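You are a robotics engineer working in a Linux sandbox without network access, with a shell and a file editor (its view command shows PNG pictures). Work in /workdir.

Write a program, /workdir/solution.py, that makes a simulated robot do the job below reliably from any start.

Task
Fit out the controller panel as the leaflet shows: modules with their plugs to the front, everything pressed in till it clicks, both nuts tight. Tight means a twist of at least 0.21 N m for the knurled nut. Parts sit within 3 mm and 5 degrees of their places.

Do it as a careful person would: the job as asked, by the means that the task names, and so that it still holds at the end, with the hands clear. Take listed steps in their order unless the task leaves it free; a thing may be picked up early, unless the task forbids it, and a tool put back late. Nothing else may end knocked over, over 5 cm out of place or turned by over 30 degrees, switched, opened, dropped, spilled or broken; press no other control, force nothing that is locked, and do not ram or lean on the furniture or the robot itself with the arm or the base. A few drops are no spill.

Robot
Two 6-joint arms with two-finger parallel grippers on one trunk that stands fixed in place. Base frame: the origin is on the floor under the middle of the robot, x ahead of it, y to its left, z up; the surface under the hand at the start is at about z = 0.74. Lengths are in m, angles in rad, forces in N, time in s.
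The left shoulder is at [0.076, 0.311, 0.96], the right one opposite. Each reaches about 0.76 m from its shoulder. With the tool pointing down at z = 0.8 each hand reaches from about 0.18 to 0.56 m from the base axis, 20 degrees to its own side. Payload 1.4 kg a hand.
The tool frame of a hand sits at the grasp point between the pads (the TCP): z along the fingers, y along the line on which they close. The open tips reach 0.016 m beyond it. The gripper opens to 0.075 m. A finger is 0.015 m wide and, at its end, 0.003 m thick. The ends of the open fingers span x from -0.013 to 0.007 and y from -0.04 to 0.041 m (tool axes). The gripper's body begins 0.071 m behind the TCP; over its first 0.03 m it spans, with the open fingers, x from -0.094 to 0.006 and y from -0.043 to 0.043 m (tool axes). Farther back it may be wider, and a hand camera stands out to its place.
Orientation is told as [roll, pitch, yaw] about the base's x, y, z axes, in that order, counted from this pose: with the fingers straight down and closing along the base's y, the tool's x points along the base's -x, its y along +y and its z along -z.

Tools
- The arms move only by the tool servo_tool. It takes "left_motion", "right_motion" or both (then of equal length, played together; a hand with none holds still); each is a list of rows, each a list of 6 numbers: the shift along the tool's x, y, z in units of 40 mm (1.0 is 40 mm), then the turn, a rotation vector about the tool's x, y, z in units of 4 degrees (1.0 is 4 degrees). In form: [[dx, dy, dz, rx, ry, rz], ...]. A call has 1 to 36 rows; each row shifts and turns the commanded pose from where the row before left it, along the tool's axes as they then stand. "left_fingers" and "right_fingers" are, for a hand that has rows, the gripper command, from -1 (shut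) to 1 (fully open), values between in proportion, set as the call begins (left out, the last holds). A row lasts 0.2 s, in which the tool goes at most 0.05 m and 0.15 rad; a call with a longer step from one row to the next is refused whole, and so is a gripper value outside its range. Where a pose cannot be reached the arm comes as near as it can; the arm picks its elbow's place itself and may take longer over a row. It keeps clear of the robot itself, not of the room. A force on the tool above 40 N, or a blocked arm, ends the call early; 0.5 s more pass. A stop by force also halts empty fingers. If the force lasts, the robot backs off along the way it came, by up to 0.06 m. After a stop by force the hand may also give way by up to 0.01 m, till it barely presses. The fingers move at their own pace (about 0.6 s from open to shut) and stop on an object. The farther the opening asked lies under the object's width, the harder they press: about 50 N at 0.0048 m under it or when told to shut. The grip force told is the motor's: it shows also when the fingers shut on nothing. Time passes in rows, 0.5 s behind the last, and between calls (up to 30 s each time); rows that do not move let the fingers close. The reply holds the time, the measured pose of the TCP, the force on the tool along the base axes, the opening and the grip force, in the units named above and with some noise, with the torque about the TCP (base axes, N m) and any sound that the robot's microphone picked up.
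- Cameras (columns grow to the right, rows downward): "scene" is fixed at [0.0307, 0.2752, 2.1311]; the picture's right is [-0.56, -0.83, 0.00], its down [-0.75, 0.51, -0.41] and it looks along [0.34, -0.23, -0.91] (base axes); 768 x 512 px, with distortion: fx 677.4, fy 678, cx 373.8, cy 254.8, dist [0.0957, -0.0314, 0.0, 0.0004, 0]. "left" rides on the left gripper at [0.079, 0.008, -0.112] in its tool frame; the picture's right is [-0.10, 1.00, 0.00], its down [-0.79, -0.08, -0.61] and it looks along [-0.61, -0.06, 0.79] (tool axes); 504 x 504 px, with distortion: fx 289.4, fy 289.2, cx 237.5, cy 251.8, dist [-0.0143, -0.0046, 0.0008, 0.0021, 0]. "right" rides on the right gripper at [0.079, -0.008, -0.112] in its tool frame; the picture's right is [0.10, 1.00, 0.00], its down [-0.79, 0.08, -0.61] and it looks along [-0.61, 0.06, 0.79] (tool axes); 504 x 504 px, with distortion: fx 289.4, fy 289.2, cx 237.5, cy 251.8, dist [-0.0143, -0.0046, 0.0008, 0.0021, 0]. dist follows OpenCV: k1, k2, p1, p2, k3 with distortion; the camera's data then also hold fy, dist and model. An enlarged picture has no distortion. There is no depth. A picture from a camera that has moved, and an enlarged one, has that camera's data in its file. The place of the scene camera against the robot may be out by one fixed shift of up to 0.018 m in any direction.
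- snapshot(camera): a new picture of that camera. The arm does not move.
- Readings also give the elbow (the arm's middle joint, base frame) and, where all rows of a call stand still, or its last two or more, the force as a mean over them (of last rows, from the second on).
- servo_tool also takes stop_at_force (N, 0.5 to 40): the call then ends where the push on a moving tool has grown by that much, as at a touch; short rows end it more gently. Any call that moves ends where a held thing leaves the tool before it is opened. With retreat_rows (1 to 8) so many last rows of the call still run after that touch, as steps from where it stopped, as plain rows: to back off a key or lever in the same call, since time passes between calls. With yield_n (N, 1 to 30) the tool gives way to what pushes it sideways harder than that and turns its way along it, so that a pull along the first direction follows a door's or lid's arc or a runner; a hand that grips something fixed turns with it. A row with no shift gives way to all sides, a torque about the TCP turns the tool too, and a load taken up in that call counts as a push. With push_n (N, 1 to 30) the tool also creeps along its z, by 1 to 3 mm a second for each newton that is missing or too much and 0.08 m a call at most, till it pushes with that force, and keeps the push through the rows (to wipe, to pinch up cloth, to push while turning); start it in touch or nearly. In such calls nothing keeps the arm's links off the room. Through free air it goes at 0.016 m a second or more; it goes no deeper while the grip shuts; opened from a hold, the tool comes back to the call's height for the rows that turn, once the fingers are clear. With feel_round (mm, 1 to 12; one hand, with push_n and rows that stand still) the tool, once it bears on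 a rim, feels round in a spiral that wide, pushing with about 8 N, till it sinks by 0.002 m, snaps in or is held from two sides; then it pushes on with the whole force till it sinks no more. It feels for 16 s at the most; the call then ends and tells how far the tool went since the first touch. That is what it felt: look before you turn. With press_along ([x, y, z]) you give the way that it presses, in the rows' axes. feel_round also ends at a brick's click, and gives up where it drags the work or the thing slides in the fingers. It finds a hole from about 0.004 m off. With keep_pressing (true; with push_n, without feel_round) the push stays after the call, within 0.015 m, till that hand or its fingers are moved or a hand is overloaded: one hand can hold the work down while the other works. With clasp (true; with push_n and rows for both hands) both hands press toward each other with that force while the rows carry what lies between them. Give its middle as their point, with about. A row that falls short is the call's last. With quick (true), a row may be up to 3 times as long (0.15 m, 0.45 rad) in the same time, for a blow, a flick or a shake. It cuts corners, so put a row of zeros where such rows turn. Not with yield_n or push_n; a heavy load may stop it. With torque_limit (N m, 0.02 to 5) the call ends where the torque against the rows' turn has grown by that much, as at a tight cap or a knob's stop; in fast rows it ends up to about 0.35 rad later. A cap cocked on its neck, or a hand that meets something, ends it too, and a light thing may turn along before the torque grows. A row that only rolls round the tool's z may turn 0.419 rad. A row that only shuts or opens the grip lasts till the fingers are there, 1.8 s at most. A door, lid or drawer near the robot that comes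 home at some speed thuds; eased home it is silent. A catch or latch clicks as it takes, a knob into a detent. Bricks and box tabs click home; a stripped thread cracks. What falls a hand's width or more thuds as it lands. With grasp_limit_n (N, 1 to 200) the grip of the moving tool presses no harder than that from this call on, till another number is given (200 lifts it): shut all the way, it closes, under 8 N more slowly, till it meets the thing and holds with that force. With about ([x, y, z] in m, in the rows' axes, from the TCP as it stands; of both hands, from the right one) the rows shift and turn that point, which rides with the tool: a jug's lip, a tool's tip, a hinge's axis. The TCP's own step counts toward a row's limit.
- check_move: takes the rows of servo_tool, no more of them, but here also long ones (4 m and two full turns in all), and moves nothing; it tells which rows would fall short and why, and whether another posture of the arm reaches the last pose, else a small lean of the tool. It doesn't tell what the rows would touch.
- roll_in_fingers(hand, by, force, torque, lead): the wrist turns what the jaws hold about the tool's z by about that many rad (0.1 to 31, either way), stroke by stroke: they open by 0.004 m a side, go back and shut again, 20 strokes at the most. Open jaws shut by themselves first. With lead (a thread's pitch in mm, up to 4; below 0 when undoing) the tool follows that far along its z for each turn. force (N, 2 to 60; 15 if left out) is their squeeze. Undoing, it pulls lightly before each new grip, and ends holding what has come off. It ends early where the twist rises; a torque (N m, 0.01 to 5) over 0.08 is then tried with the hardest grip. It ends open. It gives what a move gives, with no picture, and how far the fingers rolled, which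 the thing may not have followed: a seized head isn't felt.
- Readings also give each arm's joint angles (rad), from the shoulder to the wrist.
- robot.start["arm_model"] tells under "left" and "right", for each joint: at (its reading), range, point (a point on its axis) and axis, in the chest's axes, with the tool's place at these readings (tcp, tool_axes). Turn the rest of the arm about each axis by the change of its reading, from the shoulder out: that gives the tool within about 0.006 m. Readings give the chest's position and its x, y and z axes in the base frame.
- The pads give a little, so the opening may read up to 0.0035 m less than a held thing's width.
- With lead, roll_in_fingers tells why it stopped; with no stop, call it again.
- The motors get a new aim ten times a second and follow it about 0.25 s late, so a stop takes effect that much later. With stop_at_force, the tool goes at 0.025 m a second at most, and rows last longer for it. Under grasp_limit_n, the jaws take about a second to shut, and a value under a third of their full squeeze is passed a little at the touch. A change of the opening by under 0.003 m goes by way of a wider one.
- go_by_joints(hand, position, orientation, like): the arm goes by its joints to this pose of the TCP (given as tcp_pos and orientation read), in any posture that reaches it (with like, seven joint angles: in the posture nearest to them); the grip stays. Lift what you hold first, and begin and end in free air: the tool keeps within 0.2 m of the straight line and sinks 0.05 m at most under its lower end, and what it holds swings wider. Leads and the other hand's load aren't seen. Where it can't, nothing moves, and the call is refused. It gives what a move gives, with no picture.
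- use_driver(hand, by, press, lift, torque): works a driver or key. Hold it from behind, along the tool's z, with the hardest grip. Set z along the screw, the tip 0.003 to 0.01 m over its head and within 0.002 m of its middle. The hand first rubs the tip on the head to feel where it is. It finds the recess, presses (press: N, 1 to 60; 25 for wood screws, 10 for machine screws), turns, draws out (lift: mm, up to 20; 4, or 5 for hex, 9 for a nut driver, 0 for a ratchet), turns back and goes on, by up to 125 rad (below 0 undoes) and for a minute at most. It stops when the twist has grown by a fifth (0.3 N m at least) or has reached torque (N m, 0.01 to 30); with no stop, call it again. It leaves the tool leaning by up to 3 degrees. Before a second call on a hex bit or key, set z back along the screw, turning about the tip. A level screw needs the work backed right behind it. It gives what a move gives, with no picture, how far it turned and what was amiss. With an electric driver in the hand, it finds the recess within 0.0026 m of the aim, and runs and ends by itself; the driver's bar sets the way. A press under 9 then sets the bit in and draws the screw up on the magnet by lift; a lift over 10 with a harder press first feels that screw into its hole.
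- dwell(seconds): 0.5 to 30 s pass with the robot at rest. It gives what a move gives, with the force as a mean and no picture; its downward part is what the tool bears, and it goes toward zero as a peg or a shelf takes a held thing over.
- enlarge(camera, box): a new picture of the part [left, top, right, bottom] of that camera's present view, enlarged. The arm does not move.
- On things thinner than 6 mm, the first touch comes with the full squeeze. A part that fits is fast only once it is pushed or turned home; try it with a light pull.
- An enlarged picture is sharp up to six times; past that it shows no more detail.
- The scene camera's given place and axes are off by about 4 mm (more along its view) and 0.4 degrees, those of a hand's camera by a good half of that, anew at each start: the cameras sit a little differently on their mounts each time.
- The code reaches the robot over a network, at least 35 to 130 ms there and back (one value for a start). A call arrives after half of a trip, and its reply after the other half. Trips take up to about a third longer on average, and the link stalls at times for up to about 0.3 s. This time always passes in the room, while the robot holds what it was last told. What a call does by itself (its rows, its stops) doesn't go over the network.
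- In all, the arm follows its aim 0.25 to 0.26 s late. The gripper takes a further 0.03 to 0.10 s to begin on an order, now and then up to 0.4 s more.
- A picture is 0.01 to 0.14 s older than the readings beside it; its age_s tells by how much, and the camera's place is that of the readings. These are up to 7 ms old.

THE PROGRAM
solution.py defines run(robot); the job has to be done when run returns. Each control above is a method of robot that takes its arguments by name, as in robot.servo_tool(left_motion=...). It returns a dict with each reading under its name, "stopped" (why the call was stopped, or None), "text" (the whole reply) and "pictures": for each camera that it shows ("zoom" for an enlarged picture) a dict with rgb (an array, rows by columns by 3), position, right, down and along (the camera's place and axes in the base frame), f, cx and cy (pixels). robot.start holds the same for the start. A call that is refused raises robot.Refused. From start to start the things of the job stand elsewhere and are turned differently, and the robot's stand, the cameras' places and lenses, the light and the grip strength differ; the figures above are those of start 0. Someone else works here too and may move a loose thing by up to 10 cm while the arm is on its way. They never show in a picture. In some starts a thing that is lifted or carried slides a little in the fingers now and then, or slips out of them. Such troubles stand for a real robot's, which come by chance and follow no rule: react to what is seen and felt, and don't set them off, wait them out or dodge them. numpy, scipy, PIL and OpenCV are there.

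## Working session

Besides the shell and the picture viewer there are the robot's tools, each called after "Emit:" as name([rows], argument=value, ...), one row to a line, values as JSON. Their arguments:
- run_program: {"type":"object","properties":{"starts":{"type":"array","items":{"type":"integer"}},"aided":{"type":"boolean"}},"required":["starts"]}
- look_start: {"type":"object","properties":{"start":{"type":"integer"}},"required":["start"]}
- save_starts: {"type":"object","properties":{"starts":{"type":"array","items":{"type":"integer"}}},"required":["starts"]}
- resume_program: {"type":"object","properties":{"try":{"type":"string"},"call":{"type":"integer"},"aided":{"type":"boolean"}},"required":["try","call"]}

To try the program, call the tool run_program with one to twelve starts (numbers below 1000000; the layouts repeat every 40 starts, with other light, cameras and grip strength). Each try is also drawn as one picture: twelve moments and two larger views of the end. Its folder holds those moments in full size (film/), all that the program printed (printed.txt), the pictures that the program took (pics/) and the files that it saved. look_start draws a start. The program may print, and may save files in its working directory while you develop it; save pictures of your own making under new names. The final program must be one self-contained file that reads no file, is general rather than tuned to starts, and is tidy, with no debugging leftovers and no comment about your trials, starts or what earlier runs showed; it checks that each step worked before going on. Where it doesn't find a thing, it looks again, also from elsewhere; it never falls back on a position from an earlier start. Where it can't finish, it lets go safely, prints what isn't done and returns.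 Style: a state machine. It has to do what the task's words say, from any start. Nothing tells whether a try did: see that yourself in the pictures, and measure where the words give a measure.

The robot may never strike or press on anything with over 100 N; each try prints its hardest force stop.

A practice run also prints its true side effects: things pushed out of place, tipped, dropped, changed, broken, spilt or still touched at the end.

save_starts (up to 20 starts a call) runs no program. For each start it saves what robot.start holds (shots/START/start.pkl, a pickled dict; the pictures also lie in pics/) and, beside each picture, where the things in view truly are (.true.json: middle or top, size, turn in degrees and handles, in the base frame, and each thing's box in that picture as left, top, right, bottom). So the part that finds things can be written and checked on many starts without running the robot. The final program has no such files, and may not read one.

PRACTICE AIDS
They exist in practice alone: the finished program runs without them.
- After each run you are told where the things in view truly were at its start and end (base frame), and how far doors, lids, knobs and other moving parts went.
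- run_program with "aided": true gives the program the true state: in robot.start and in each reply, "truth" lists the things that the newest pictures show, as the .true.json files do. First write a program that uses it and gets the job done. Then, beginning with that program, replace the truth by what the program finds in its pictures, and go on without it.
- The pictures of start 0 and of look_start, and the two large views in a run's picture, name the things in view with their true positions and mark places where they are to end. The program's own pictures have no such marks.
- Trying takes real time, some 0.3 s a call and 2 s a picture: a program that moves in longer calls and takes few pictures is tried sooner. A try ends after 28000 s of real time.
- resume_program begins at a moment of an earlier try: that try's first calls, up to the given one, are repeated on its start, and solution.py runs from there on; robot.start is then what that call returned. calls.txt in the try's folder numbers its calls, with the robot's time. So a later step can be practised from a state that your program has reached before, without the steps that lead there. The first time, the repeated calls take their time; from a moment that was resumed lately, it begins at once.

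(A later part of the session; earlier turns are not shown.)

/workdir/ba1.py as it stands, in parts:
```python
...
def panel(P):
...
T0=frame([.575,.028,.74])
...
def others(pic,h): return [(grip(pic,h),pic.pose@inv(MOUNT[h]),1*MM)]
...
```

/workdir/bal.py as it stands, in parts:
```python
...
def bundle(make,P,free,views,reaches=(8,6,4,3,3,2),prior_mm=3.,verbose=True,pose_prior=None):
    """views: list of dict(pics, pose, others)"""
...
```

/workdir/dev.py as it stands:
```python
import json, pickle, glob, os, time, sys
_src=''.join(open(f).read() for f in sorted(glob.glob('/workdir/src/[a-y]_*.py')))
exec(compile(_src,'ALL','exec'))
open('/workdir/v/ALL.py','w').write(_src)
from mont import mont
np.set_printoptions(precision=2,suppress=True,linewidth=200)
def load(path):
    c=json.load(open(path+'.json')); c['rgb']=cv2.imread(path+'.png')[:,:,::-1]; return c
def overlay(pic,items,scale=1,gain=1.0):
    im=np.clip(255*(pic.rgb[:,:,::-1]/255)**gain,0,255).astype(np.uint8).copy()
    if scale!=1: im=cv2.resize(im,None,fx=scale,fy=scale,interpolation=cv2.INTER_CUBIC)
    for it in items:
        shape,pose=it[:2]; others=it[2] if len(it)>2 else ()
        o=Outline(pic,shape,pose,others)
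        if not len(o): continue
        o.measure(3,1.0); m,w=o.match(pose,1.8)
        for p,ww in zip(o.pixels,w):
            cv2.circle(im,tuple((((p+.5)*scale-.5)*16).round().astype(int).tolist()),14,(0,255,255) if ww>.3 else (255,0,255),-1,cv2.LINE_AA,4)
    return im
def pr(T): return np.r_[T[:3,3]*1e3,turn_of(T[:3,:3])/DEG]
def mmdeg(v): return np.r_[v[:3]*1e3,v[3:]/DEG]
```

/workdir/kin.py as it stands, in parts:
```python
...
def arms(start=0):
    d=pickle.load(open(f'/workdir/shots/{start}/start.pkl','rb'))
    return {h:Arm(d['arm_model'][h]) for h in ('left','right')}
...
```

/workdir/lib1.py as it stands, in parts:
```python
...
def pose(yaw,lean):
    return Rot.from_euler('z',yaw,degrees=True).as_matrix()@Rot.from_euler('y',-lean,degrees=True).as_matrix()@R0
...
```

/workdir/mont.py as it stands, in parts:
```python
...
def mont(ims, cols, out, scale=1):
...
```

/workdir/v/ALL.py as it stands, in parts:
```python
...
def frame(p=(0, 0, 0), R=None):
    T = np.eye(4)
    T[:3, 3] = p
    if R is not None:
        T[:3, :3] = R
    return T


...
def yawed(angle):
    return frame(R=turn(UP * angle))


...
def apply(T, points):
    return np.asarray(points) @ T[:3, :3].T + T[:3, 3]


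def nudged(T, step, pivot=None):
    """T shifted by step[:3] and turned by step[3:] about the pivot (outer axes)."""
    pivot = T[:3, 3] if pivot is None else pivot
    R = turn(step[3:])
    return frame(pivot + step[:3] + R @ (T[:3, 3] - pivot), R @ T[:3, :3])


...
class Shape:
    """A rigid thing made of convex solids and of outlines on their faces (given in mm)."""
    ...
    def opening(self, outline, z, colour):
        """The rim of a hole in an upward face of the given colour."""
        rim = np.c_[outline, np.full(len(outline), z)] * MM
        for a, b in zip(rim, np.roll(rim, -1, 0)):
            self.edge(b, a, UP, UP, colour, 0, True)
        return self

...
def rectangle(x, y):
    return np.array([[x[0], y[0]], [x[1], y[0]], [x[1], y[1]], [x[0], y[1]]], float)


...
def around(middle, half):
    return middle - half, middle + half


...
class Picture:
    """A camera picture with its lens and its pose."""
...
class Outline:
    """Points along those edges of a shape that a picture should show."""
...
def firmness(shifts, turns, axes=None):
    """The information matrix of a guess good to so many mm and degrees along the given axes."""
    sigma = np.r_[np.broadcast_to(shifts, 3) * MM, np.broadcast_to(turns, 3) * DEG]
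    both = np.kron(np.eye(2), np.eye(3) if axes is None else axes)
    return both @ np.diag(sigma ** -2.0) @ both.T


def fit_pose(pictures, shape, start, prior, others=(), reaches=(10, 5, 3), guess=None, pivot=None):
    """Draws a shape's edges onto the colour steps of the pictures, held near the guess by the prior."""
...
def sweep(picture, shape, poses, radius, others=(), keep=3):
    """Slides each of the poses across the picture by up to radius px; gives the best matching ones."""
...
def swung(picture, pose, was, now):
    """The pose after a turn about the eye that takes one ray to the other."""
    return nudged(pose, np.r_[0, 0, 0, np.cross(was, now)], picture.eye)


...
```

```bash
cd /workdir; cat fing1.py ba3.py mont.py; ls runs/004_start0/pics | grep png | tr '\n' ' '; cat shots/0/pics/000_scene.true.json | head -c 3000
```

```text
from dev import *
import kin
from scipy.optimize import least_squares
DARK=(50,50,52)
P=dict(xf=7,zt=16,yt=2.8,yk=7.,zk=-13,y2=26,z2=-55,xk=7,x2=7,xb0=-4,zb0=16,xb1=-8,zb1=7,xb2=-42,zb2=-42)
def fingers(P,op):
    g=type('o',(),P);s=Shape();X=np.array([1.,0,0])
    for k in (1,-1):
        line=np.array([(g.xb2,0,g.zb2),(g.xb1,0,g.zb1),(g.xb0,0,g.zb0),(g.xf,0,g.zt),(g.xf,g.yt,g.zt),(g.xk,g.yk,g.zk),(g.x2,g.y2,g.z2)],float)
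        line[:,1]=k*(line[:,1]+op*500);line*=MM
        for i,(a,b) in enumerate(zip(line,line[1:])):
            n=np.array([0,-k,0.]) if i<3 else X
            if k<0:a,b=b,a
            s.edge(b,a,n,n,DARK,0,True)
    return s
V=[]
for s in (2,3,10,12):
    rec=pickle.load(open(f'runs/005_start{s}/rec.pkl','rb'))
    cur={}
    for e in rec:
        if e[0]=='move': r=e[4]
        if e[0]=='zoom' and r[e[1]+'_opening']>.02:
            h=e[1];p=Picture(e[2]);T=frame(r[h+'_tcp_pos'],kin.rpy2R(r[h+'_orientation']))
            cur.setdefault(h,[]).append([p,r[h+'_opening'],inv(T)@p.pose])
    for h,L in cur.items():
        M=L[0][2].copy();M[:3,3]=np.mean([l[2][:3,3] for l in L],0)
        for l in L:l[0].pose=M
        V.append(dict(L=L,pose=np.eye(4)))
for v in V:
    p,op,_=v['L'][0];S=fingers(P,op)
    c=sweep(p,S,[np.eye(4)],20)
    f=fit_pose([p],S,slid(p,frame([0,0,0]),*c[0][2:]) if 0 else nudged(np.eye(4),np.r_[(c[0][3]-c[0][2])*.13,0,0,0]),firmness(3,.25),guess=np.eye(4),pivot=p.eye)
    v['pose']=f.pose;print(round(c[0][0],2),round(f.score,2),pr(f.pose))
free=[k for k in P if k not in('xf','zt')];n=len(free);P0=dict(P)
for reach in (10,8,6,4,3,3,2,2):
    N=n+6*len(V);H=np.zeros((N,N));g=np.zeros(N);H[:n,:n]=np.eye(n)/3**2;g[:n]=[(P0[k]-P[k])/9 for k in free];rs=[]
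    for i,v in enumerate(V):
        sl=np.r_[np.arange(n),n+6*i+np.arange(6)];eye=v['L'][0][0].eye;c=apply(v['pose'],eye);Pr=firmness(2,.2)
        H[np.ix_(sl[n:],sl[n:])]+=Pr;g[sl[n:]]+=Pr@np.r_[eye-c,-turn_of(v['pose'][:3,:3])]
        for p,op,_ in v['L']:
            S=fingers(P,op);o=Outline(p,S,v['pose']);o.measure(reach,1.)
            dP=np.stack([(Outline.points_on(fingers({**P,k:P[k]+.05},op).table,o.edge,o.share,o.rim,eye)-o.points)/.05 for k in free],2)
            m,w=o.match(v['pose'],max(1,reach*.5));J=o.slopes(v['pose'],c)
            J=np.c_[np.einsum('nk,nkp->np',J[:,:3],dP),J];W=J.T*w;H[np.ix_(sl,sl)]+=W@J;g[sl]+=W@m;rs.append(m[w>.2])
    d=np.linalg.solve(H,g)
    for k,x in zip(free,d):P[k]+=x
    for i,v in enumerate(V): v['pose']=nudged(v['pose'],d[n+6*i:][:6],apply(v['pose'],v['L'][0][0].eye))
print(np.concatenate(rs).std(),' '.join(f'{k}={P[k]:.2f}({s:.2f})' for k,s in zip(free,np.sqrt(np.diag(np.linalg.inv(H))))))
for v in V: print(pr(v['pose']))
mont([overlay(l[0],[(fingers(P,l[1]),v['pose'])],gain=.6)[:400] for v in (V[2],V[3],V[7]) for l in v['L']],3,'v/a.png')
from ba1 import *
from bal import bundle
P,views=pickle.load(open('v/ba2.pkl','rb'))
S=panel(P)
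def relocate(p,O,rad=55):
    poses=[nudged(T0,np.r_[0,0,0,p.pose[:3,2]*a*DEG],p.eye) for a in (-6,-3,0,3,6)]
    c=sweep(p,S,poses,rad,O,keep=5)
    fits=[fit_pose([p],S,swung(p,*e[1:]),firmness(20,6),O,guess=T0,pivot=p.eye,reaches=(14,8,4,3)) for e in c]
    return max(fits,key=lambda f:f.score)
v=views[0]; f=relocate(v['pics'][0],v['others']); v['pose']=f.pose; print(f.score)
for s in (2,3,10):
    rec=pickle.load(open(f'runs/005_start{s}/rec.pkl','rb'))
    pics=[e[2] for e in rec if e[0]=='pic'][4:]
    for c in (pics[0],pics[15]):
        p=Picture(c);O=others(p,'left');f=relocate(p,O);print(s,f.score,mmdeg(gap(p.pose,T0@inv(f.pose)@p.pose)))
        views.append(dict(pics=[p],pose=f.pose,others=O))
free=[k for k in P if k not in('bp','px','pt')]
P=bundle(panel,P,free,views,reaches=(4,3,2,2))
pickle.dump((P,views),open('v/ba3.pkl','wb'))
S=panel(P)
mont([overlay(p,[(S,v['pose'],v['others'])],gain=.7) for v in (views[0],views[8],views[9],views[13]) for p in v['pics']],3,'v/a.png')
p=Picture(load('runs/001_start0/pics/006_zoom'))
c=sweep(p,S,[T0],30);f=fit_pose([p],S,slid(p,*c[0][1:]),firmness(100,1))
print(f.score,pr(f.pose),mmdeg(f.spread))
import cv2, numpy as np, sys
def mont(ims, cols, out, scale=1):
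    ims=[cv2.imread(i) if isinstance(i,str) else i for i in ims]
    h=max(i.shape[0] for i in ims); w=max(i.shape[1] for i in ims)
    rows=(len(ims)+cols-1)//cols
    M=np.zeros((rows*h,cols*w,3),np.uint8)
    for k,i in enumerate(ims):
        M[(k//cols)*h:(k//cols)*h+i.shape[0],(k%cols)*w:(k%cols)*w+i.shape[1]]=i
    if scale!=1: M=cv2.resize(M,None,fx=scale,fy=scale,interpolation=cv2.INTER_AREA if scale<1 else cv2.INTER_CUBIC)
    cv2.imwrite(out,M)
if __name__=='__main__':
    mont(sys.argv[4:],int(sys.argv[2]),sys.argv[1],float(sys.argv[3]))
000_left.png 000_right.png 000_scene.png 002_left.png 003_zoom.png 004_zoom.png 007_left.png 008_zoom.png 009_zoom.png 011_left.png 012_zoom.png 013_zoom.png 015_left.png 016_zoom.png 017_zoom.png 018_zoom.png 021_left.png 022_zoom.png 023_zoom.png 025_left.png 026_zoom.png 027_zoom.png 031_right.png 032_zoom.png 033_left.png 036_right.png 040_right.png 041_zoom.png 042_zoom.png 044_right.png 045_zoom.png 046_zoom.png 050_right.png 051_zoom.png 052_zoom.png 054_right.png 055_zoom.png 056_zoom.png 058_right.png 059_zoom.png 060_zoom.png 061_zoom.png 064_right.png 065_zoom.png {"time_s": 0.0, "things": [{"name": "hold-down bar", "centre": [0.667, -0.255, 0.754], "size": [0.182, 0.022, 0.008], "yaw": -88.0, "tilt": 0, "foot_top_z": [0.75, 0.758], "box": [379, 156, 445, 203]}, {"name": "power module", "centre": [0.552, 0.254, 0.772], "size": [0.028, 0.056, 0.064], "yaw": -73.0, "tilt": 0, "foot_top_z": [0.74, 0.804], "box": [228, 315, 261, 349]}, {"name": "processor module", "centre": [0.749, 0.301, 0.772], "size": [0.028, 0.056, 0.064], "yaw": -110.0, "tilt": 0, "foot_top_z": [0.74, 0.804], "box": [169, 253, 192, 289]}, {"name": "safety module", "centre": [0.672, 0.421, 0.772], "size": [0.028, 0.056, 0.064], "yaw": -97.0, "tilt":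 0, "foot_top_z": [0.74, 0.804], "box": [130, 311, 159, 347]}, {"name": "input module", "centre": [0.653, 0.296, 0.772], "size": [0.028, 0.056, 0.064], "yaw": -75.0, "tilt": 0, "foot_top_z": [0.74, 0.804], "box": [186, 288, 221, 322]}, {"name": "output module", "centre": [0.612, 0.355, 0.772], "size": [0.028, 0.056, 0.064], "yaw": -103.0, "tilt": 0, "foot_top_z": [0.74, 0.804], "box": [174, 317, 200, 354]}, {"name": "terminal plug", "centre": [0.48, 0.363, 0.754], "size": [0.018, 0.024, 0.022], "yaw": -90.0, "tilt": 0, "foot_top_z": [0.743, 0.765], "box": [210, 384, 224, 401]}, {"name": "terminal plug", "centre": [0.48, 0.287, 0.754], "size": [0.018, 0.024, 0.022], "yaw": -90.0, "tilt": 0, "foot_top_z": [0.743, 0.765], "box": [242, 364, 257, 379]}, {"name": "terminal plug", "centre": [0.48, 0.401, 0.754], "size": [0.018, 0.024, 0.022], "yaw": -90.0, "tilt": 0, "foot_top_z": [0.743, 0.765], "box": [192, 395, 207, 411]}, {"name": "terminal plug", "centre": [0.48, 0.325, 0.754], "size": [0.018, 0.024, 0.022], "yaw": -90.0, "tilt": 0, "foot_top_z": [0.743, 0.765], "box": [226, 373, 241, 390]}, {"name": "terminal plug", "centre": [0.48, 0.249, 0.754], "size": [0.018, 0.024, 0.022], "yaw": -90.0, "tilt": 0, "foot_top_z": [0.743, 0.765], "box": [259, 353, 273, 369]}, {"name": "plug-in relay", "centre": [0.459, -0.154, 0.76], "size": [0.022, 0.028, 0.04], "yaw": -67.0, "tilt": 0, "foot_top_z": [0.74, 0.779], "box": [421, 258, 438, 277]}, {"name": "plug-in relay", "centre": [0.382, -0.127, 0.76], "size": [0.022, 0.028, 0.04], "yaw": -108.0, "tilt": 0, "foot_top_z": [0.74, 0.779], "box": [433, 292, 448, 311]}, {"name": "plug-in relay", "centre": [0.455, -0.246, 0.76], "size": [0.022, 0.028, 0.04], "yaw": -84.0, "tilt": 0, "foot_top_z": [0.74, 0.779], "box": [456, 238, 473, 258]},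 {"name": "plug-in relay", "centre": [0.4, -0.228, 0.76], "size": [0.022, 0.028, 0.04], "yaw": -112.0, "tilt": 0, "foot_top_z": [0.74, 0.779], "box": [466, 261, 481, 281]}, {"name": "blade fuse", "centre": [0.565, -0.225, 0.759], "size": [0.009, 0.029, 0.032], "yaw": -90.0, "tilt": 0, "foot_top_z": [0.743, 0.775], "box": [423, 208, 433, 223]}]}
```

View /workdir/start0/pics/000_scene.png

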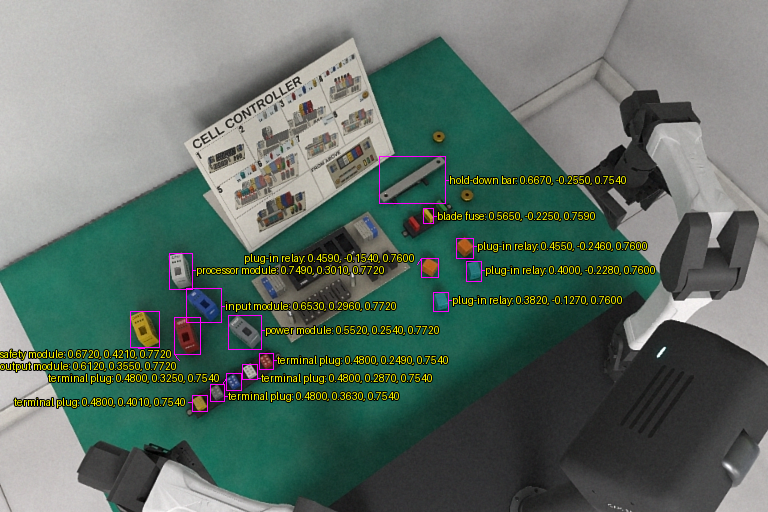

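```bash
cd /workdir; D=runs/004_start0/pics; python mont.py v/a.png 3 1 $D/002_left.png $D/003_zoom.png $D/004_zoom.png $D/007_left.png $D/008_zoom.png $D/009_zoom.png;  python mont.py v/b.png 3 1 $D/040_right.png $D/041_zoom.png $D/042_zoom.png $D/044_right.png $D/045_zoom.png $D/046_zoom.png; python mont.py v/c.png 3 1 $D/054_right.png $D/055_zoom.png $D/056_zoom.png $D/058_right.png $D/059_zoom.png $D/060_zoom.png $D/061_zoom.png $D/064_right.png $D/065_zoom.png
```

```text
(no output)
```

View /workdir/v/a.png

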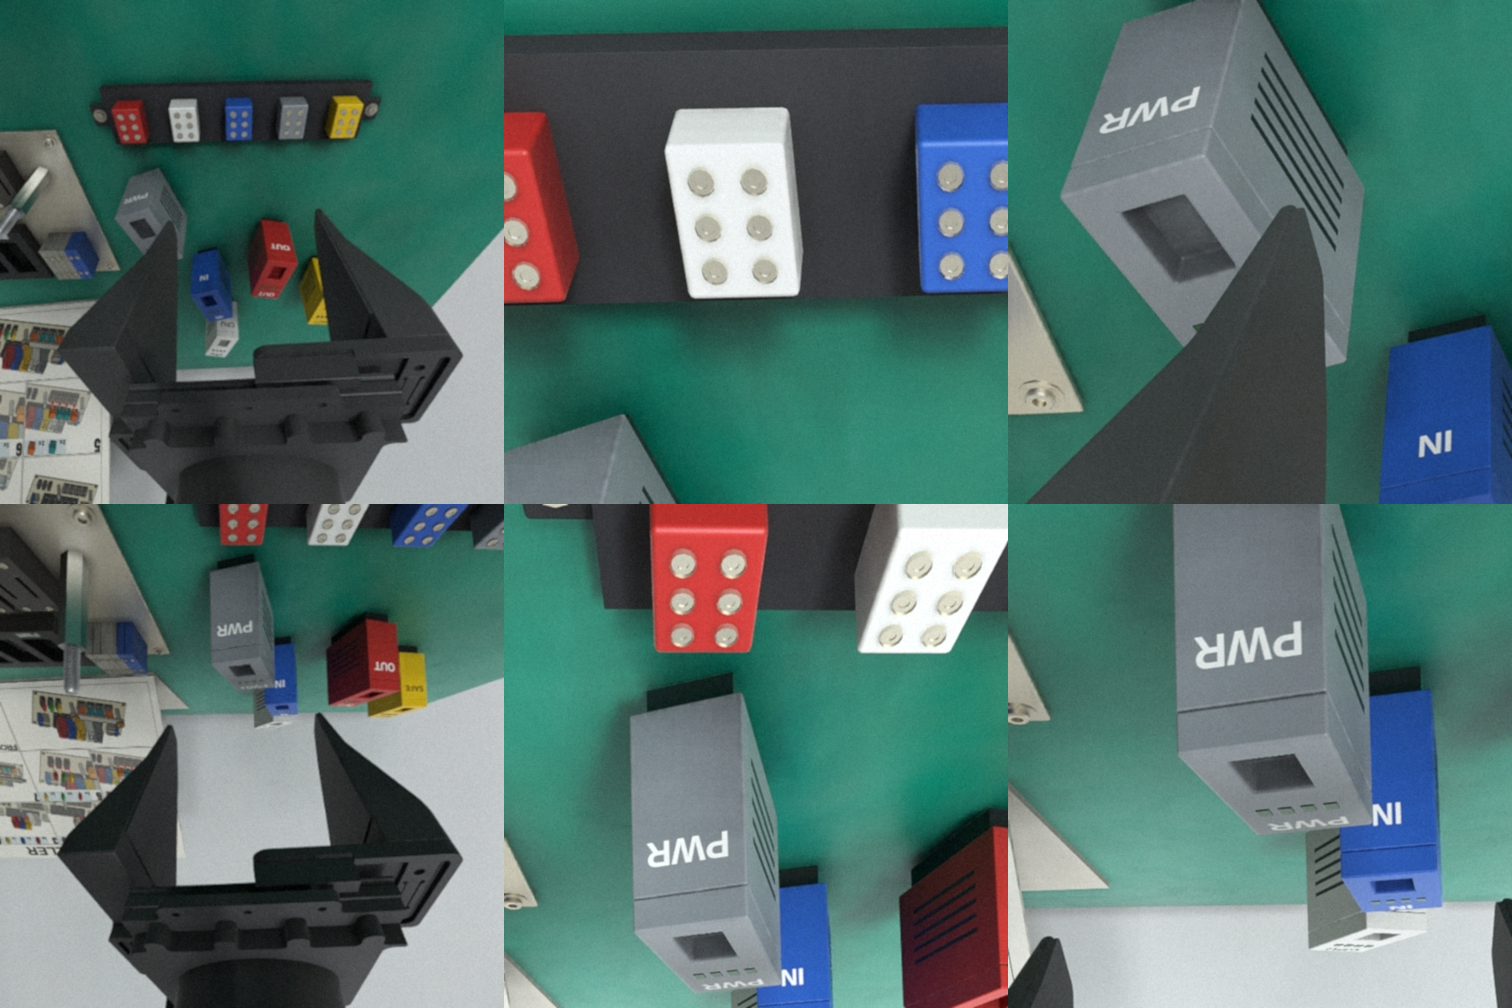

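View /workdir/v/b.png

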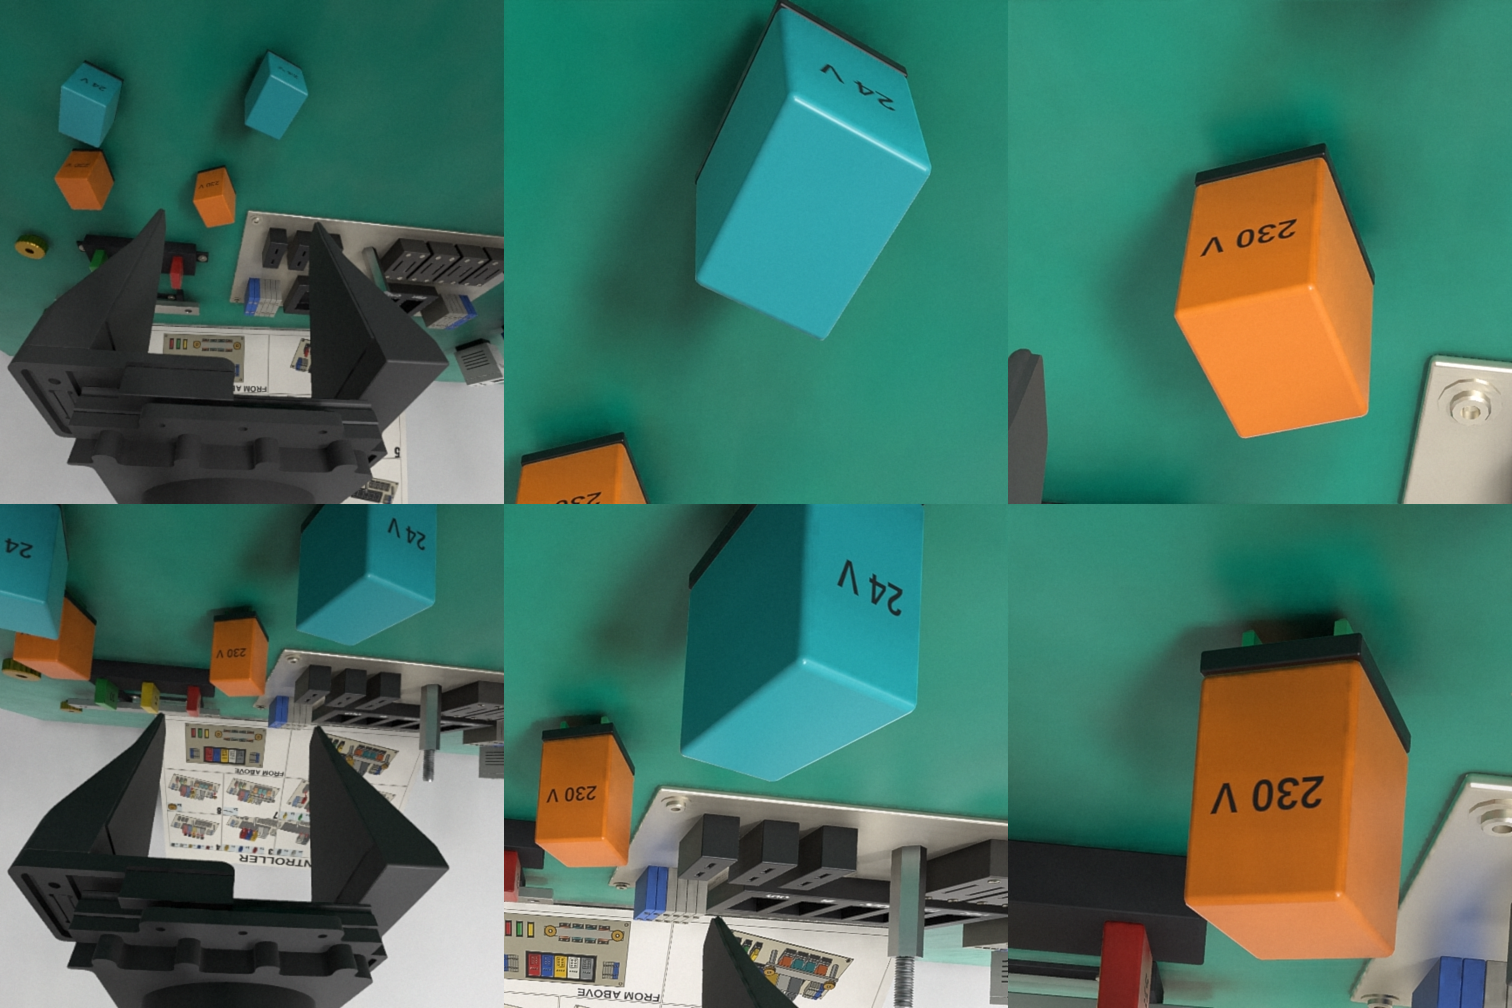

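View /workdir/v/c.png

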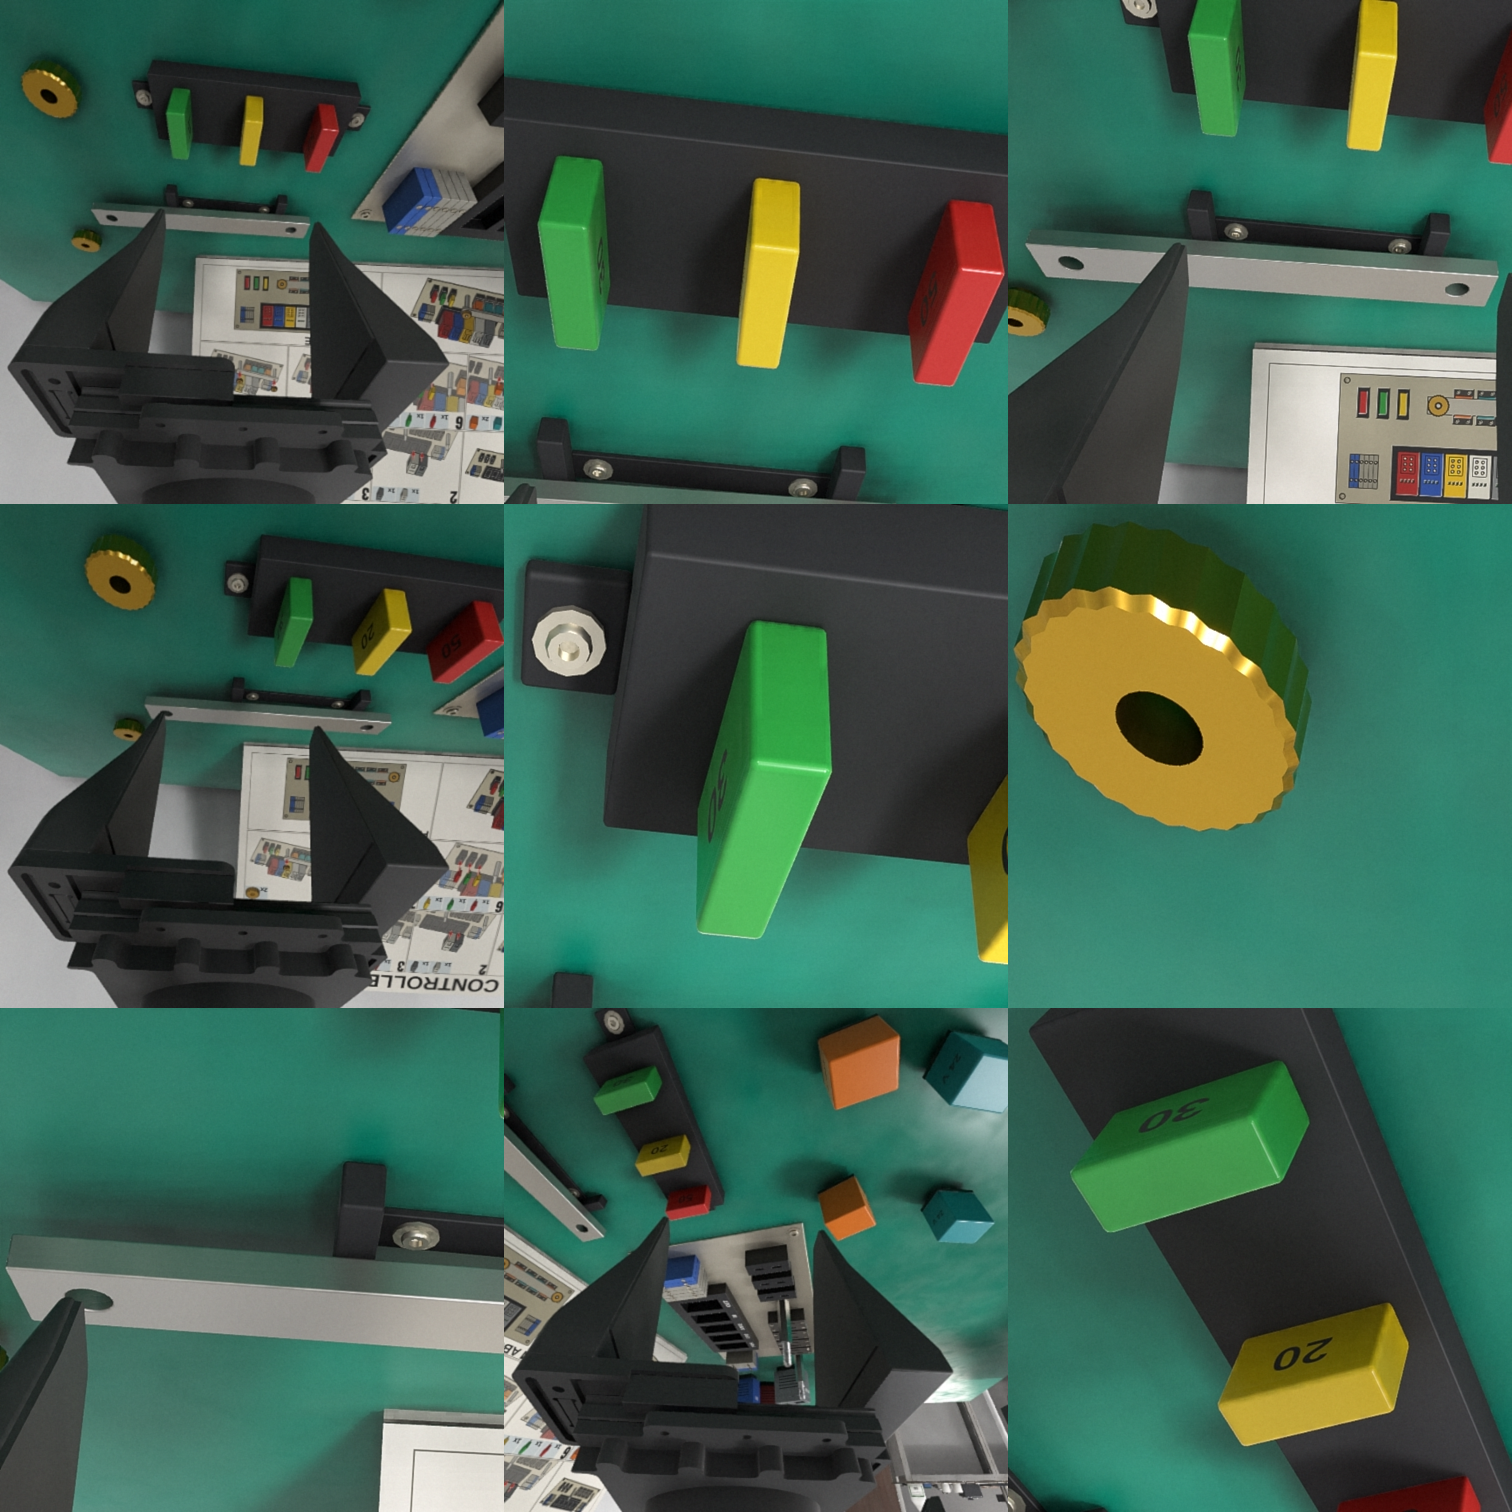

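```bash
cd /workdir; cat > pm0.py <<'E'
from ba1 import *
from bal import bundle
import kin
print(kin.arms()['left'].rng, kin.arms()['left'].P, kin.arms()['left'].A, kin.arms()['left'].t)
def col(n,x,y):
    im=cv2.imread(D+n+'.png')[:,:,::-1];print(n,x,y,im[y-3:y+4,x-3:x+4].mean((0,1)).round())
for a in [('002_left',129,106),('003_zoom',20,180),('003_zoom',225,200),('003_zoom',470,200),('002_left',346,103),('002_left',291,103),('004_zoom',150,60),('004_zoom',90,200),('004_zoom',270,160),('004_zoom',440,400),('002_left',272,235),('007_left',412,170),('041_zoom',290,230),('041_zoom',350,60),('042_zoom',280,350),('042_zoom',260,200),('055_zoom',70,270),('055_zoom',265,300),('055_zoom',450,320),('060_zoom',100,160),('060_zoom',150,60),('061_zoom',300,300),('061_zoom',300,270),('061_zoom',300,50),('055_zoom',170,200)]: col(*a)
E
python pm0.py; python -c "
import json
for t in json.load(open('/workdir/shots/0/pics/000_left.true.json'))['things']: print(t)
"
```

```text
[[-2.58  3.02]
 [-1.54  2.06]
 [ 0.03  3.05]
 [-1.54  1.54]
 [ 0.03  3.11]
 [-2.06  2.06]] [[0.06 0.3  0.92]
 [0.08 0.31 0.96]
 [0.1  0.32 1.22]
 [0.3  0.47 1.22]
 [0.34 0.49 1.15]
 [0.3  0.47 1.12]] [[ 0.    0.   -1.  ]
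 [-0.57  0.82  0.  ]
 [-0.57  0.82  0.  ]
 [-0.57  0.82  0.  ]
 [ 0.82  0.57  0.  ]
 [ 0.   -0.01  1.  ]] [0.26 0.47 0.98]
002_left 129 106 [122.  34.  31.]
003_zoom 20 180 [207.  65.  62.]
003_zoom 225 200 [239. 243. 244.]
003_zoom 470 200 [ 63. 112. 211.]
002_left 346 103 [178. 153.  29.]
002_left 291 103 [ 98. 106. 109.]
004_zoom 150 60 [109. 119. 124.]
004_zoom 90 200 [131. 138. 143.]
004_zoom 270 160 [68. 82. 82.]
004_zoom 440 400 [ 31.  70. 143.]
002_left 272 235 [125.  33.  29.]
007_left 412 170 [171. 147.  25.]
041_zoom 290 230 [ 49. 164. 172.]
041_zoom 350 60 [ 31. 141. 144.]
042_zoom 280 350 [246. 141.  59.]
042_zoom 260 200 [178.  99.  29.]
055_zoom 70 270 [ 66. 160.  78.]
055_zoom 265 300 [228. 200.  52.]
055_zoom 450 320 [204.  65.  63.]
060_zoom 100 160 [182. 143.  47.]
060_zoom 150 60 [37. 58. 14.]
061_zoom 300 300 [152. 149. 144.]
061_zoom 300 270 [68. 95. 84.]
061_zoom 300 50 [ 41. 122. 102.]
055_zoom 170 200 [45. 46. 46.]
{'name': 'hold-down bar', 'centre': [0.667, -0.255, 0.754], 'size': [0.182, 0.022, 0.008], 'yaw': -88.0, 'tilt': 0, 'foot_top_z': [0.75, 0.758]}
{'name': 'power module', 'centre': [0.552, 0.254, 0.772], 'size': [0.028, 0.056, 0.064], 'yaw': -73.0, 'tilt': 0, 'foot_top_z': [0.74, 0.804], 'box': [70, 287, 104, 323]}
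{'name': 'processor module', 'centre': [0.749, 0.301, 0.772], 'size': [0.028, 0.056, 0.064], 'yaw': -110.0, 'tilt': 0, 'foot_top_z': [0.74, 0.804]}
{'name': 'safety module', 'centre': [0.672, 0.421, 0.772], 'size': [0.028, 0.056, 0.064], 'yaw': -97.0, 'tilt': 0, 'foot_top_z': [0.74, 0.804], 'box': [191, 323, 208, 366]}
{'name': 'input module', 'centre': [0.653, 0.296, 0.772], 'size': [0.028, 0.056, 0.064], 'yaw': -75.0, 'tilt': 0, 'foot_top_z': [0.74, 0.804]}
{'name': 'output module', 'centre': [0.612, 0.355, 0.772], 'size': [0.028, 0.056, 0.064], 'yaw': -103.0, 'tilt': 0, 'foot_top_z': [0.74, 0.804]}
{'name': 'terminal plug', 'centre': [0.48, 0.363, 0.754], 'size': [0.018, 0.024, 0.022], 'yaw': -90.0, 'tilt': 0, 'foot_top_z': [0.743, 0.765]}
{'name': 'terminal plug', 'centre': [0.48, 0.287, 0.754], 'size': [0.018, 0.024, 0.022], 'yaw': -90.0, 'tilt': 0, 'foot_top_z': [0.743, 0.765], 'box': [94, 264, 112, 282]}
{'name': 'terminal plug', 'centre': [0.48, 0.401, 0.754], 'size': [0.018, 0.024, 0.022], 'yaw': -90.0, 'tilt': 0, 'foot_top_z': [0.743, 0.765], 'box': [178, 260, 183, 277]}
{'name': 'terminal plug', 'centre': [0.48, 0.325, 0.754], 'size': [0.018, 0.024, 0.022], 'yaw': -90.0, 'tilt': 0, 'foot_top_z': [0.743, 0.765], 'box': [119, 262, 134, 276]}
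{'name': 'terminal plug', 'centre': [0.48, 0.249, 0.754], 'size': [0.018, 0.024, 0.022], 'yaw': -90.0, 'tilt': 0, 'foot_top_z': [0.743, 0.765], 'box': [69, 265, 88, 283]}
{'name': 'plug-in relay', 'centre': [0.459, -0.154, 0.76], 'size': [0.022, 0.028, 0.04], 'yaw': -67.0, 'tilt': 0, 'foot_top_z': [0.74, 0.779]}
{'name': 'plug-in relay', 'centre': [0.382, -0.127, 0.76], 'size': [0.022, 0.028, 0.04], 'yaw': -108.0, 'tilt': 0, 'foot_top_z': [0.74, 0.779]}
{'name': 'plug-in relay', 'centre': [0.455, -0.246, 0.76], 'size': [0.022, 0.028, 0.04], 'yaw': -84.0, 'tilt': 0, 'foot_top_z': [0.74, 0.779]}
{'name': 'plug-in relay', 'centre': [0.4, -0.228, 0.76], 'size': [0.022, 0.028, 0.04], 'yaw': -112.0, 'tilt': 0, 'foot_top_z': [0.74, 0.779]}
{'name': 'blade fuse', 'centre': [0.565, -0.225, 0.759], 'size': [0.009, 0.029, 0.032], 'yaw': -90.0, 'tilt': 0, 'foot_top_z': [0.743, 0.775]}
```

```bash
cd /workdir; cat > pm1.py <<'E'
from ba1 import *
from bal import bundle
PP,_=pickle.load(open('v/ba3.pkl','rb'))
C=dict(grey=(115,122,128),white=(215,218,218),yellow=(200,175,40),blue=(45,90,185),red=(175,50,48),orange=(220,125,45),teal=(40,150,158),green=(60,155,72))
PM=dict(hx=28,hy=14,h=56,r=.5,fx=22,fy=10.5,f=8,sx=-12,shx=8.5,shy=5.5)
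def module(P,c=C['grey']):
    g=type('o',(),P);s=Shape()
    s.box(around(0,g.hx),around(0,g.hy),(64-g.h,64),c,radius=g.r)
    s.box(around(0,g.fx),around(0,g.fy),(0,64-g.h),(30,34,34))
    s.opening(rectangle(around(g.sx,g.shx),around(0,g.shy)),64,c)
    return s
PG=dict(hx=12,hy=9,h=15,r=1.)
def plug(P,c=C['white']):
    g=type('o',(),P);return Shape().box(around(0,g.hx),around(0,g.hy),(22-g.h,22),c,radius=g.r)
PR=dict(hx=13.6,hy=10.6,b0=8,b1=11,r=1.2,bx=14,by=11)
def relay(P,c=C['orange']):
    g=type('o',(),P);return Shape().box(around(0,g.hx),around(0,g.hy),(g.b1,40),c,radius=g.r).box(around(0,g.bx),around(0,g.by),(g.b0,g.b1),(30,34,34))
PF=dict(hx=14.5,hy=4.5,h=20,r=1.)
def fuse(P,c=C['green']):
    g=type('o',(),P);return Shape().box(around(0,g.hx),around(0,g.hy),(32-g.h,32),c,radius=g.r)
def at(x,y,z,yaw): return frame([x,y,z])@yawed((yaw+90)*DEG)
W=[(module,PM,C[c],at(x,y,.74,a)) for c,x,y,a in [('grey',.552,.254,-73),('white',.749,.301,-110),('yellow',.672,.421,-97),('blue',.653,.296,-75),('red',.612,.355,-103)]]
W+=[(plug,PG,C[c],at(.48,y,.743,-90)) for c,y in [('red',.249),('white',.287),('blue',.325),('grey',.363),('yellow',.401)]]
W+=[(relay,PR,C[c],at(x,y,.74,a)) for c,x,y,a in [('orange',.459,-.154,-67),('teal',.382,-.127,-108),('orange',.455,-.246,-84),('teal',.4,-.228,-112)]]
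W+=[(fuse,PF,C[c],at(.565,y,.743,-90)) for c,y in [('red',-.187),('yellow',-.225),('green',-.263)]]
def merged(items):
    s=Shape()
    for sh,T in items:
        for n,d,c in sh.solids: s.solids.append((n@T[:3,:3].T,d+(n@T[:3,:3].T)@T[:3,3],apply(T,c)))
        for e in sh.edges: s.edges.append(np.r_[apply(T,e[:6].reshape(2,3)).ravel(),(e[6:12].reshape(2,3)@T[:3,:3].T).ravel(),e[12:]])
    return s
ALL=merged([(m(P,c),T) for m,P,c,T in W]+[(panel(PP),T0)])
G=[('left',['002_left','003_zoom','004_zoom']),('left',['007_left','008_zoom','009_zoom']),('right',['040_right','041_zoom','042_zoom']),('right',['044_right','045_zoom','046_zoom']),('right',['054_right','055_zoom','056_zoom']),('right',['058_right','059_zoom','060_zoom','061_zoom']),('right',['064_right','065_zoom'])]
if __name__=='__main__':
    ims=[];out=[]
    for h,g in G:
        pics=[Picture(load(D+n)) for n in g];p=pics[0];O=others(p,h);I=np.eye(4)
        c=sweep(p,ALL,[nudged(I,np.r_[0,0,0,p.pose[:3,2]*a*DEG],p.eye) for a in (-6,-3,0,3,6)],55,O,keep=4)
        f=max([fit_pose([p],ALL,swung(p,*e[1:]),firmness(20,6),O,guess=I,pivot=p.eye,reaches=(14,8,4,3)) for e in c],key=lambda f:f.score)
        print(g[0],round(f.score,2),mmdeg(gap(p.pose,inv(f.pose)@p.pose)))
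        ims.append(overlay(p,[(ALL,f.pose,O)],gain=.7))
        true=inv(f.pose)@p.pose
        for q in pics:
            q.pose=true@inv(p.pose if q is not p else p.pose)@q.pose if q is not p else q.pose
        p.pose=true
        out.append((h,pics))
    pickle.dump(out,open('v/pm1.pkl','wb'));mont(ims,4,'v/a.png')
E
python pm1.py
```

```text
002_left 0.91 [-14.13 -14.45  -1.26   2.    -4.75   5.44]
007_left 0.83 [-13.43 -18.81   4.76  -2.72  -5.18   5.65]
040_right 0.81 [ 2.03 -1.77 -2.44 -0.53  0.71  0.08]
044_right 0.77 [ 3.44 -4.3  -2.37 -1.01  0.84 -0.23]
054_right 0.94 [-0.56  0.14 -4.44 -0.7   0.11 -0.17]
058_right 0.84 [ 2.47  0.73  0.08 -0.24  2.14 -0.23]
064_right 0.75 [ 1.83 -0.89 -0.93 -0.43  1.07 -0.57]
```

View /workdir/v/a.png

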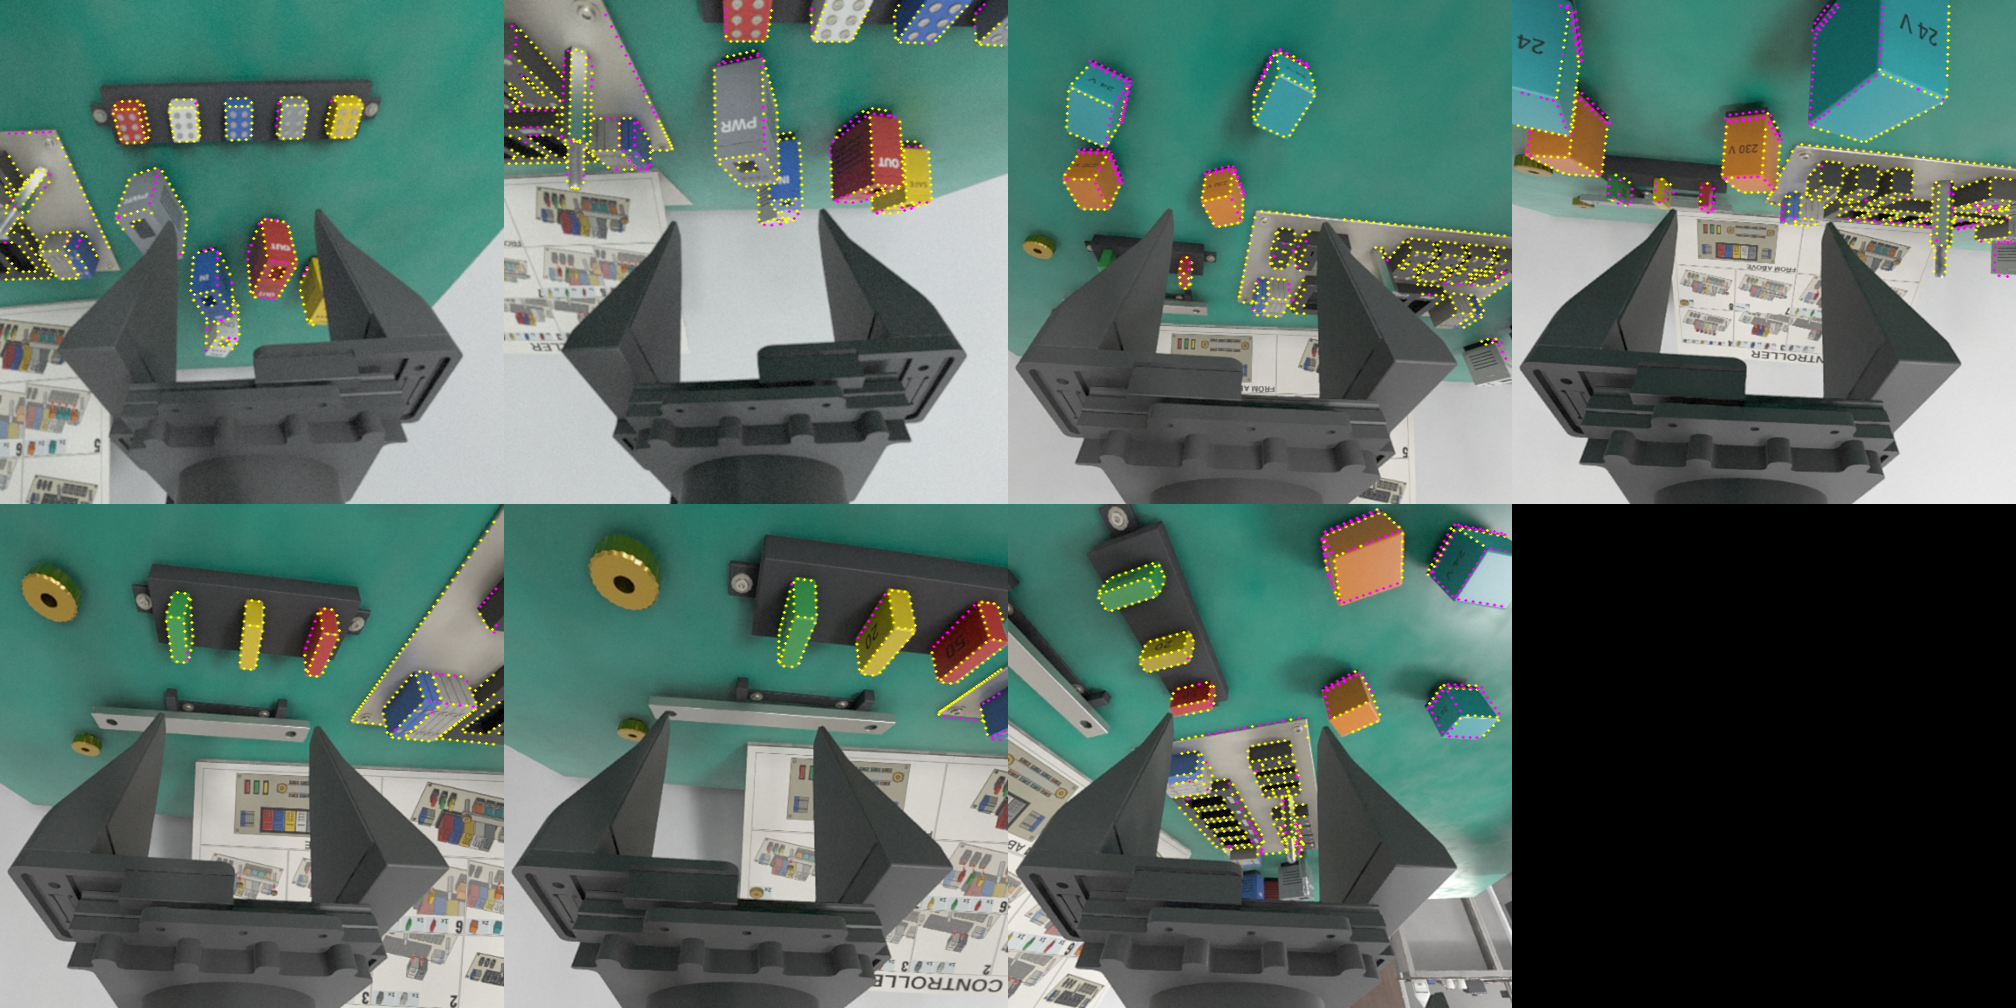

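```bash
cd /workdir; cat > pm2.py <<'E'
from pm1 import *
import bal
V=pickle.load(open('v/pm1.pkl','rb'))
ims=[]
def run(maker,P,free,sel):
    views=[]
    for vi,wi in sel:
        h,pics=V[vi];m,_,c,T=W[wi]
        O=others(pics[0],h)+[(W[j][0](W[j][1]),W[j][3],1*MM) for j in range(len(W)) if j!=wi and np.linalg.norm(W[j][3][:3,3]-T[:3,3])<.15]
        f=fit_pose(pics,maker(P,c),T,firmness(2,1),O,reaches=(14,8,5))
        views.append(dict(pics=pics,pose=f.pose,others=O,guess=T,prior=firmness(2,.7),c=c))
    # colour per view
    import bal
    class Mk:
        pass
    old=bal.Outline
    def O2(p,S,pose,others):
        o=old(p,S,pose,others)
        v=[v for v in views if v['pose'] is pose][0]
        if len(o): o.colour=np.where((o.colour.max(1)>60)[:,None],np.array(v['c'],float),o.colour)
        return o
    bal.Outline=O2
    P=bundle(maker,P,free,views,reaches=(8,6,4,3,2,2),verbose=False)
    bal.Outline=old
    for v in views:
        print('   ',mmdeg(gap(v['guess'],v['pose'])))
    for v in views[:2]:
        best=sorted(v['pics'],key=lambda p:-len(Outline(p,maker(P,v['c']),v['pose'],v['others'])))[:1]
        ims.extend(overlay(p,[(maker(P,v['c']),v['pose'],v['others'])],gain=.7) for p in best)
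    return P
run(module,PM,['h','r','fx','fy','sx','shx','shy'],[(0,0),(1,0),(0,3),(1,3),(0,4),(1,4)])
run(plug,PG,['h','r','hx'],[(0,6),(1,5),(1,6),(0,5),(0,7)])
run(relay,{**PR,'b0':9,'b1':13},['hx','hy','b0','b1','r'],[(3,10),(2,11),(2,10),(3,11),(6,12),(6,13)])
run(fuse,PF,['h','r','hy'],[(5,16),(6,16),(6,15),(4,14),(4,15),(4,16)])
mont(ims,4,'v/a.png')
E
python pm2.py
```

```text
Traceback (most recent call last):
  File "/workdir/pm2.py", line 31, in <module>
    run(module,PM,['h','r','fx','fy','sx','shx','shy'],[(0,0),(1,0),(0,3),(1,3),(0,4),(1,4)])
    ~~~^^^^^^^^^^^^^^^^^^^^^^^^^^^^^^^^^^^^^^^^^^^^^^^^^^^^^^^^^^^^^^^^^^^^^^^^^^^^^^^^^^^^^^
  File "/workdir/pm2.py", line 23, in run
    P=bundle(maker,P,free,views,reaches=(8,6,4,3,2,2),verbose=False)
  File "/workdir/bal.py", line 16, in bundle
    o.dP=np.stack([(Outline.points_on(t,o.edge,o.share,o.rim,eye)-o.points)/.05 for t in T],2)
                    ^^^^^^^^^^^^^^^^^
AttributeError: 'function' object has no attribute 'points_on'
```

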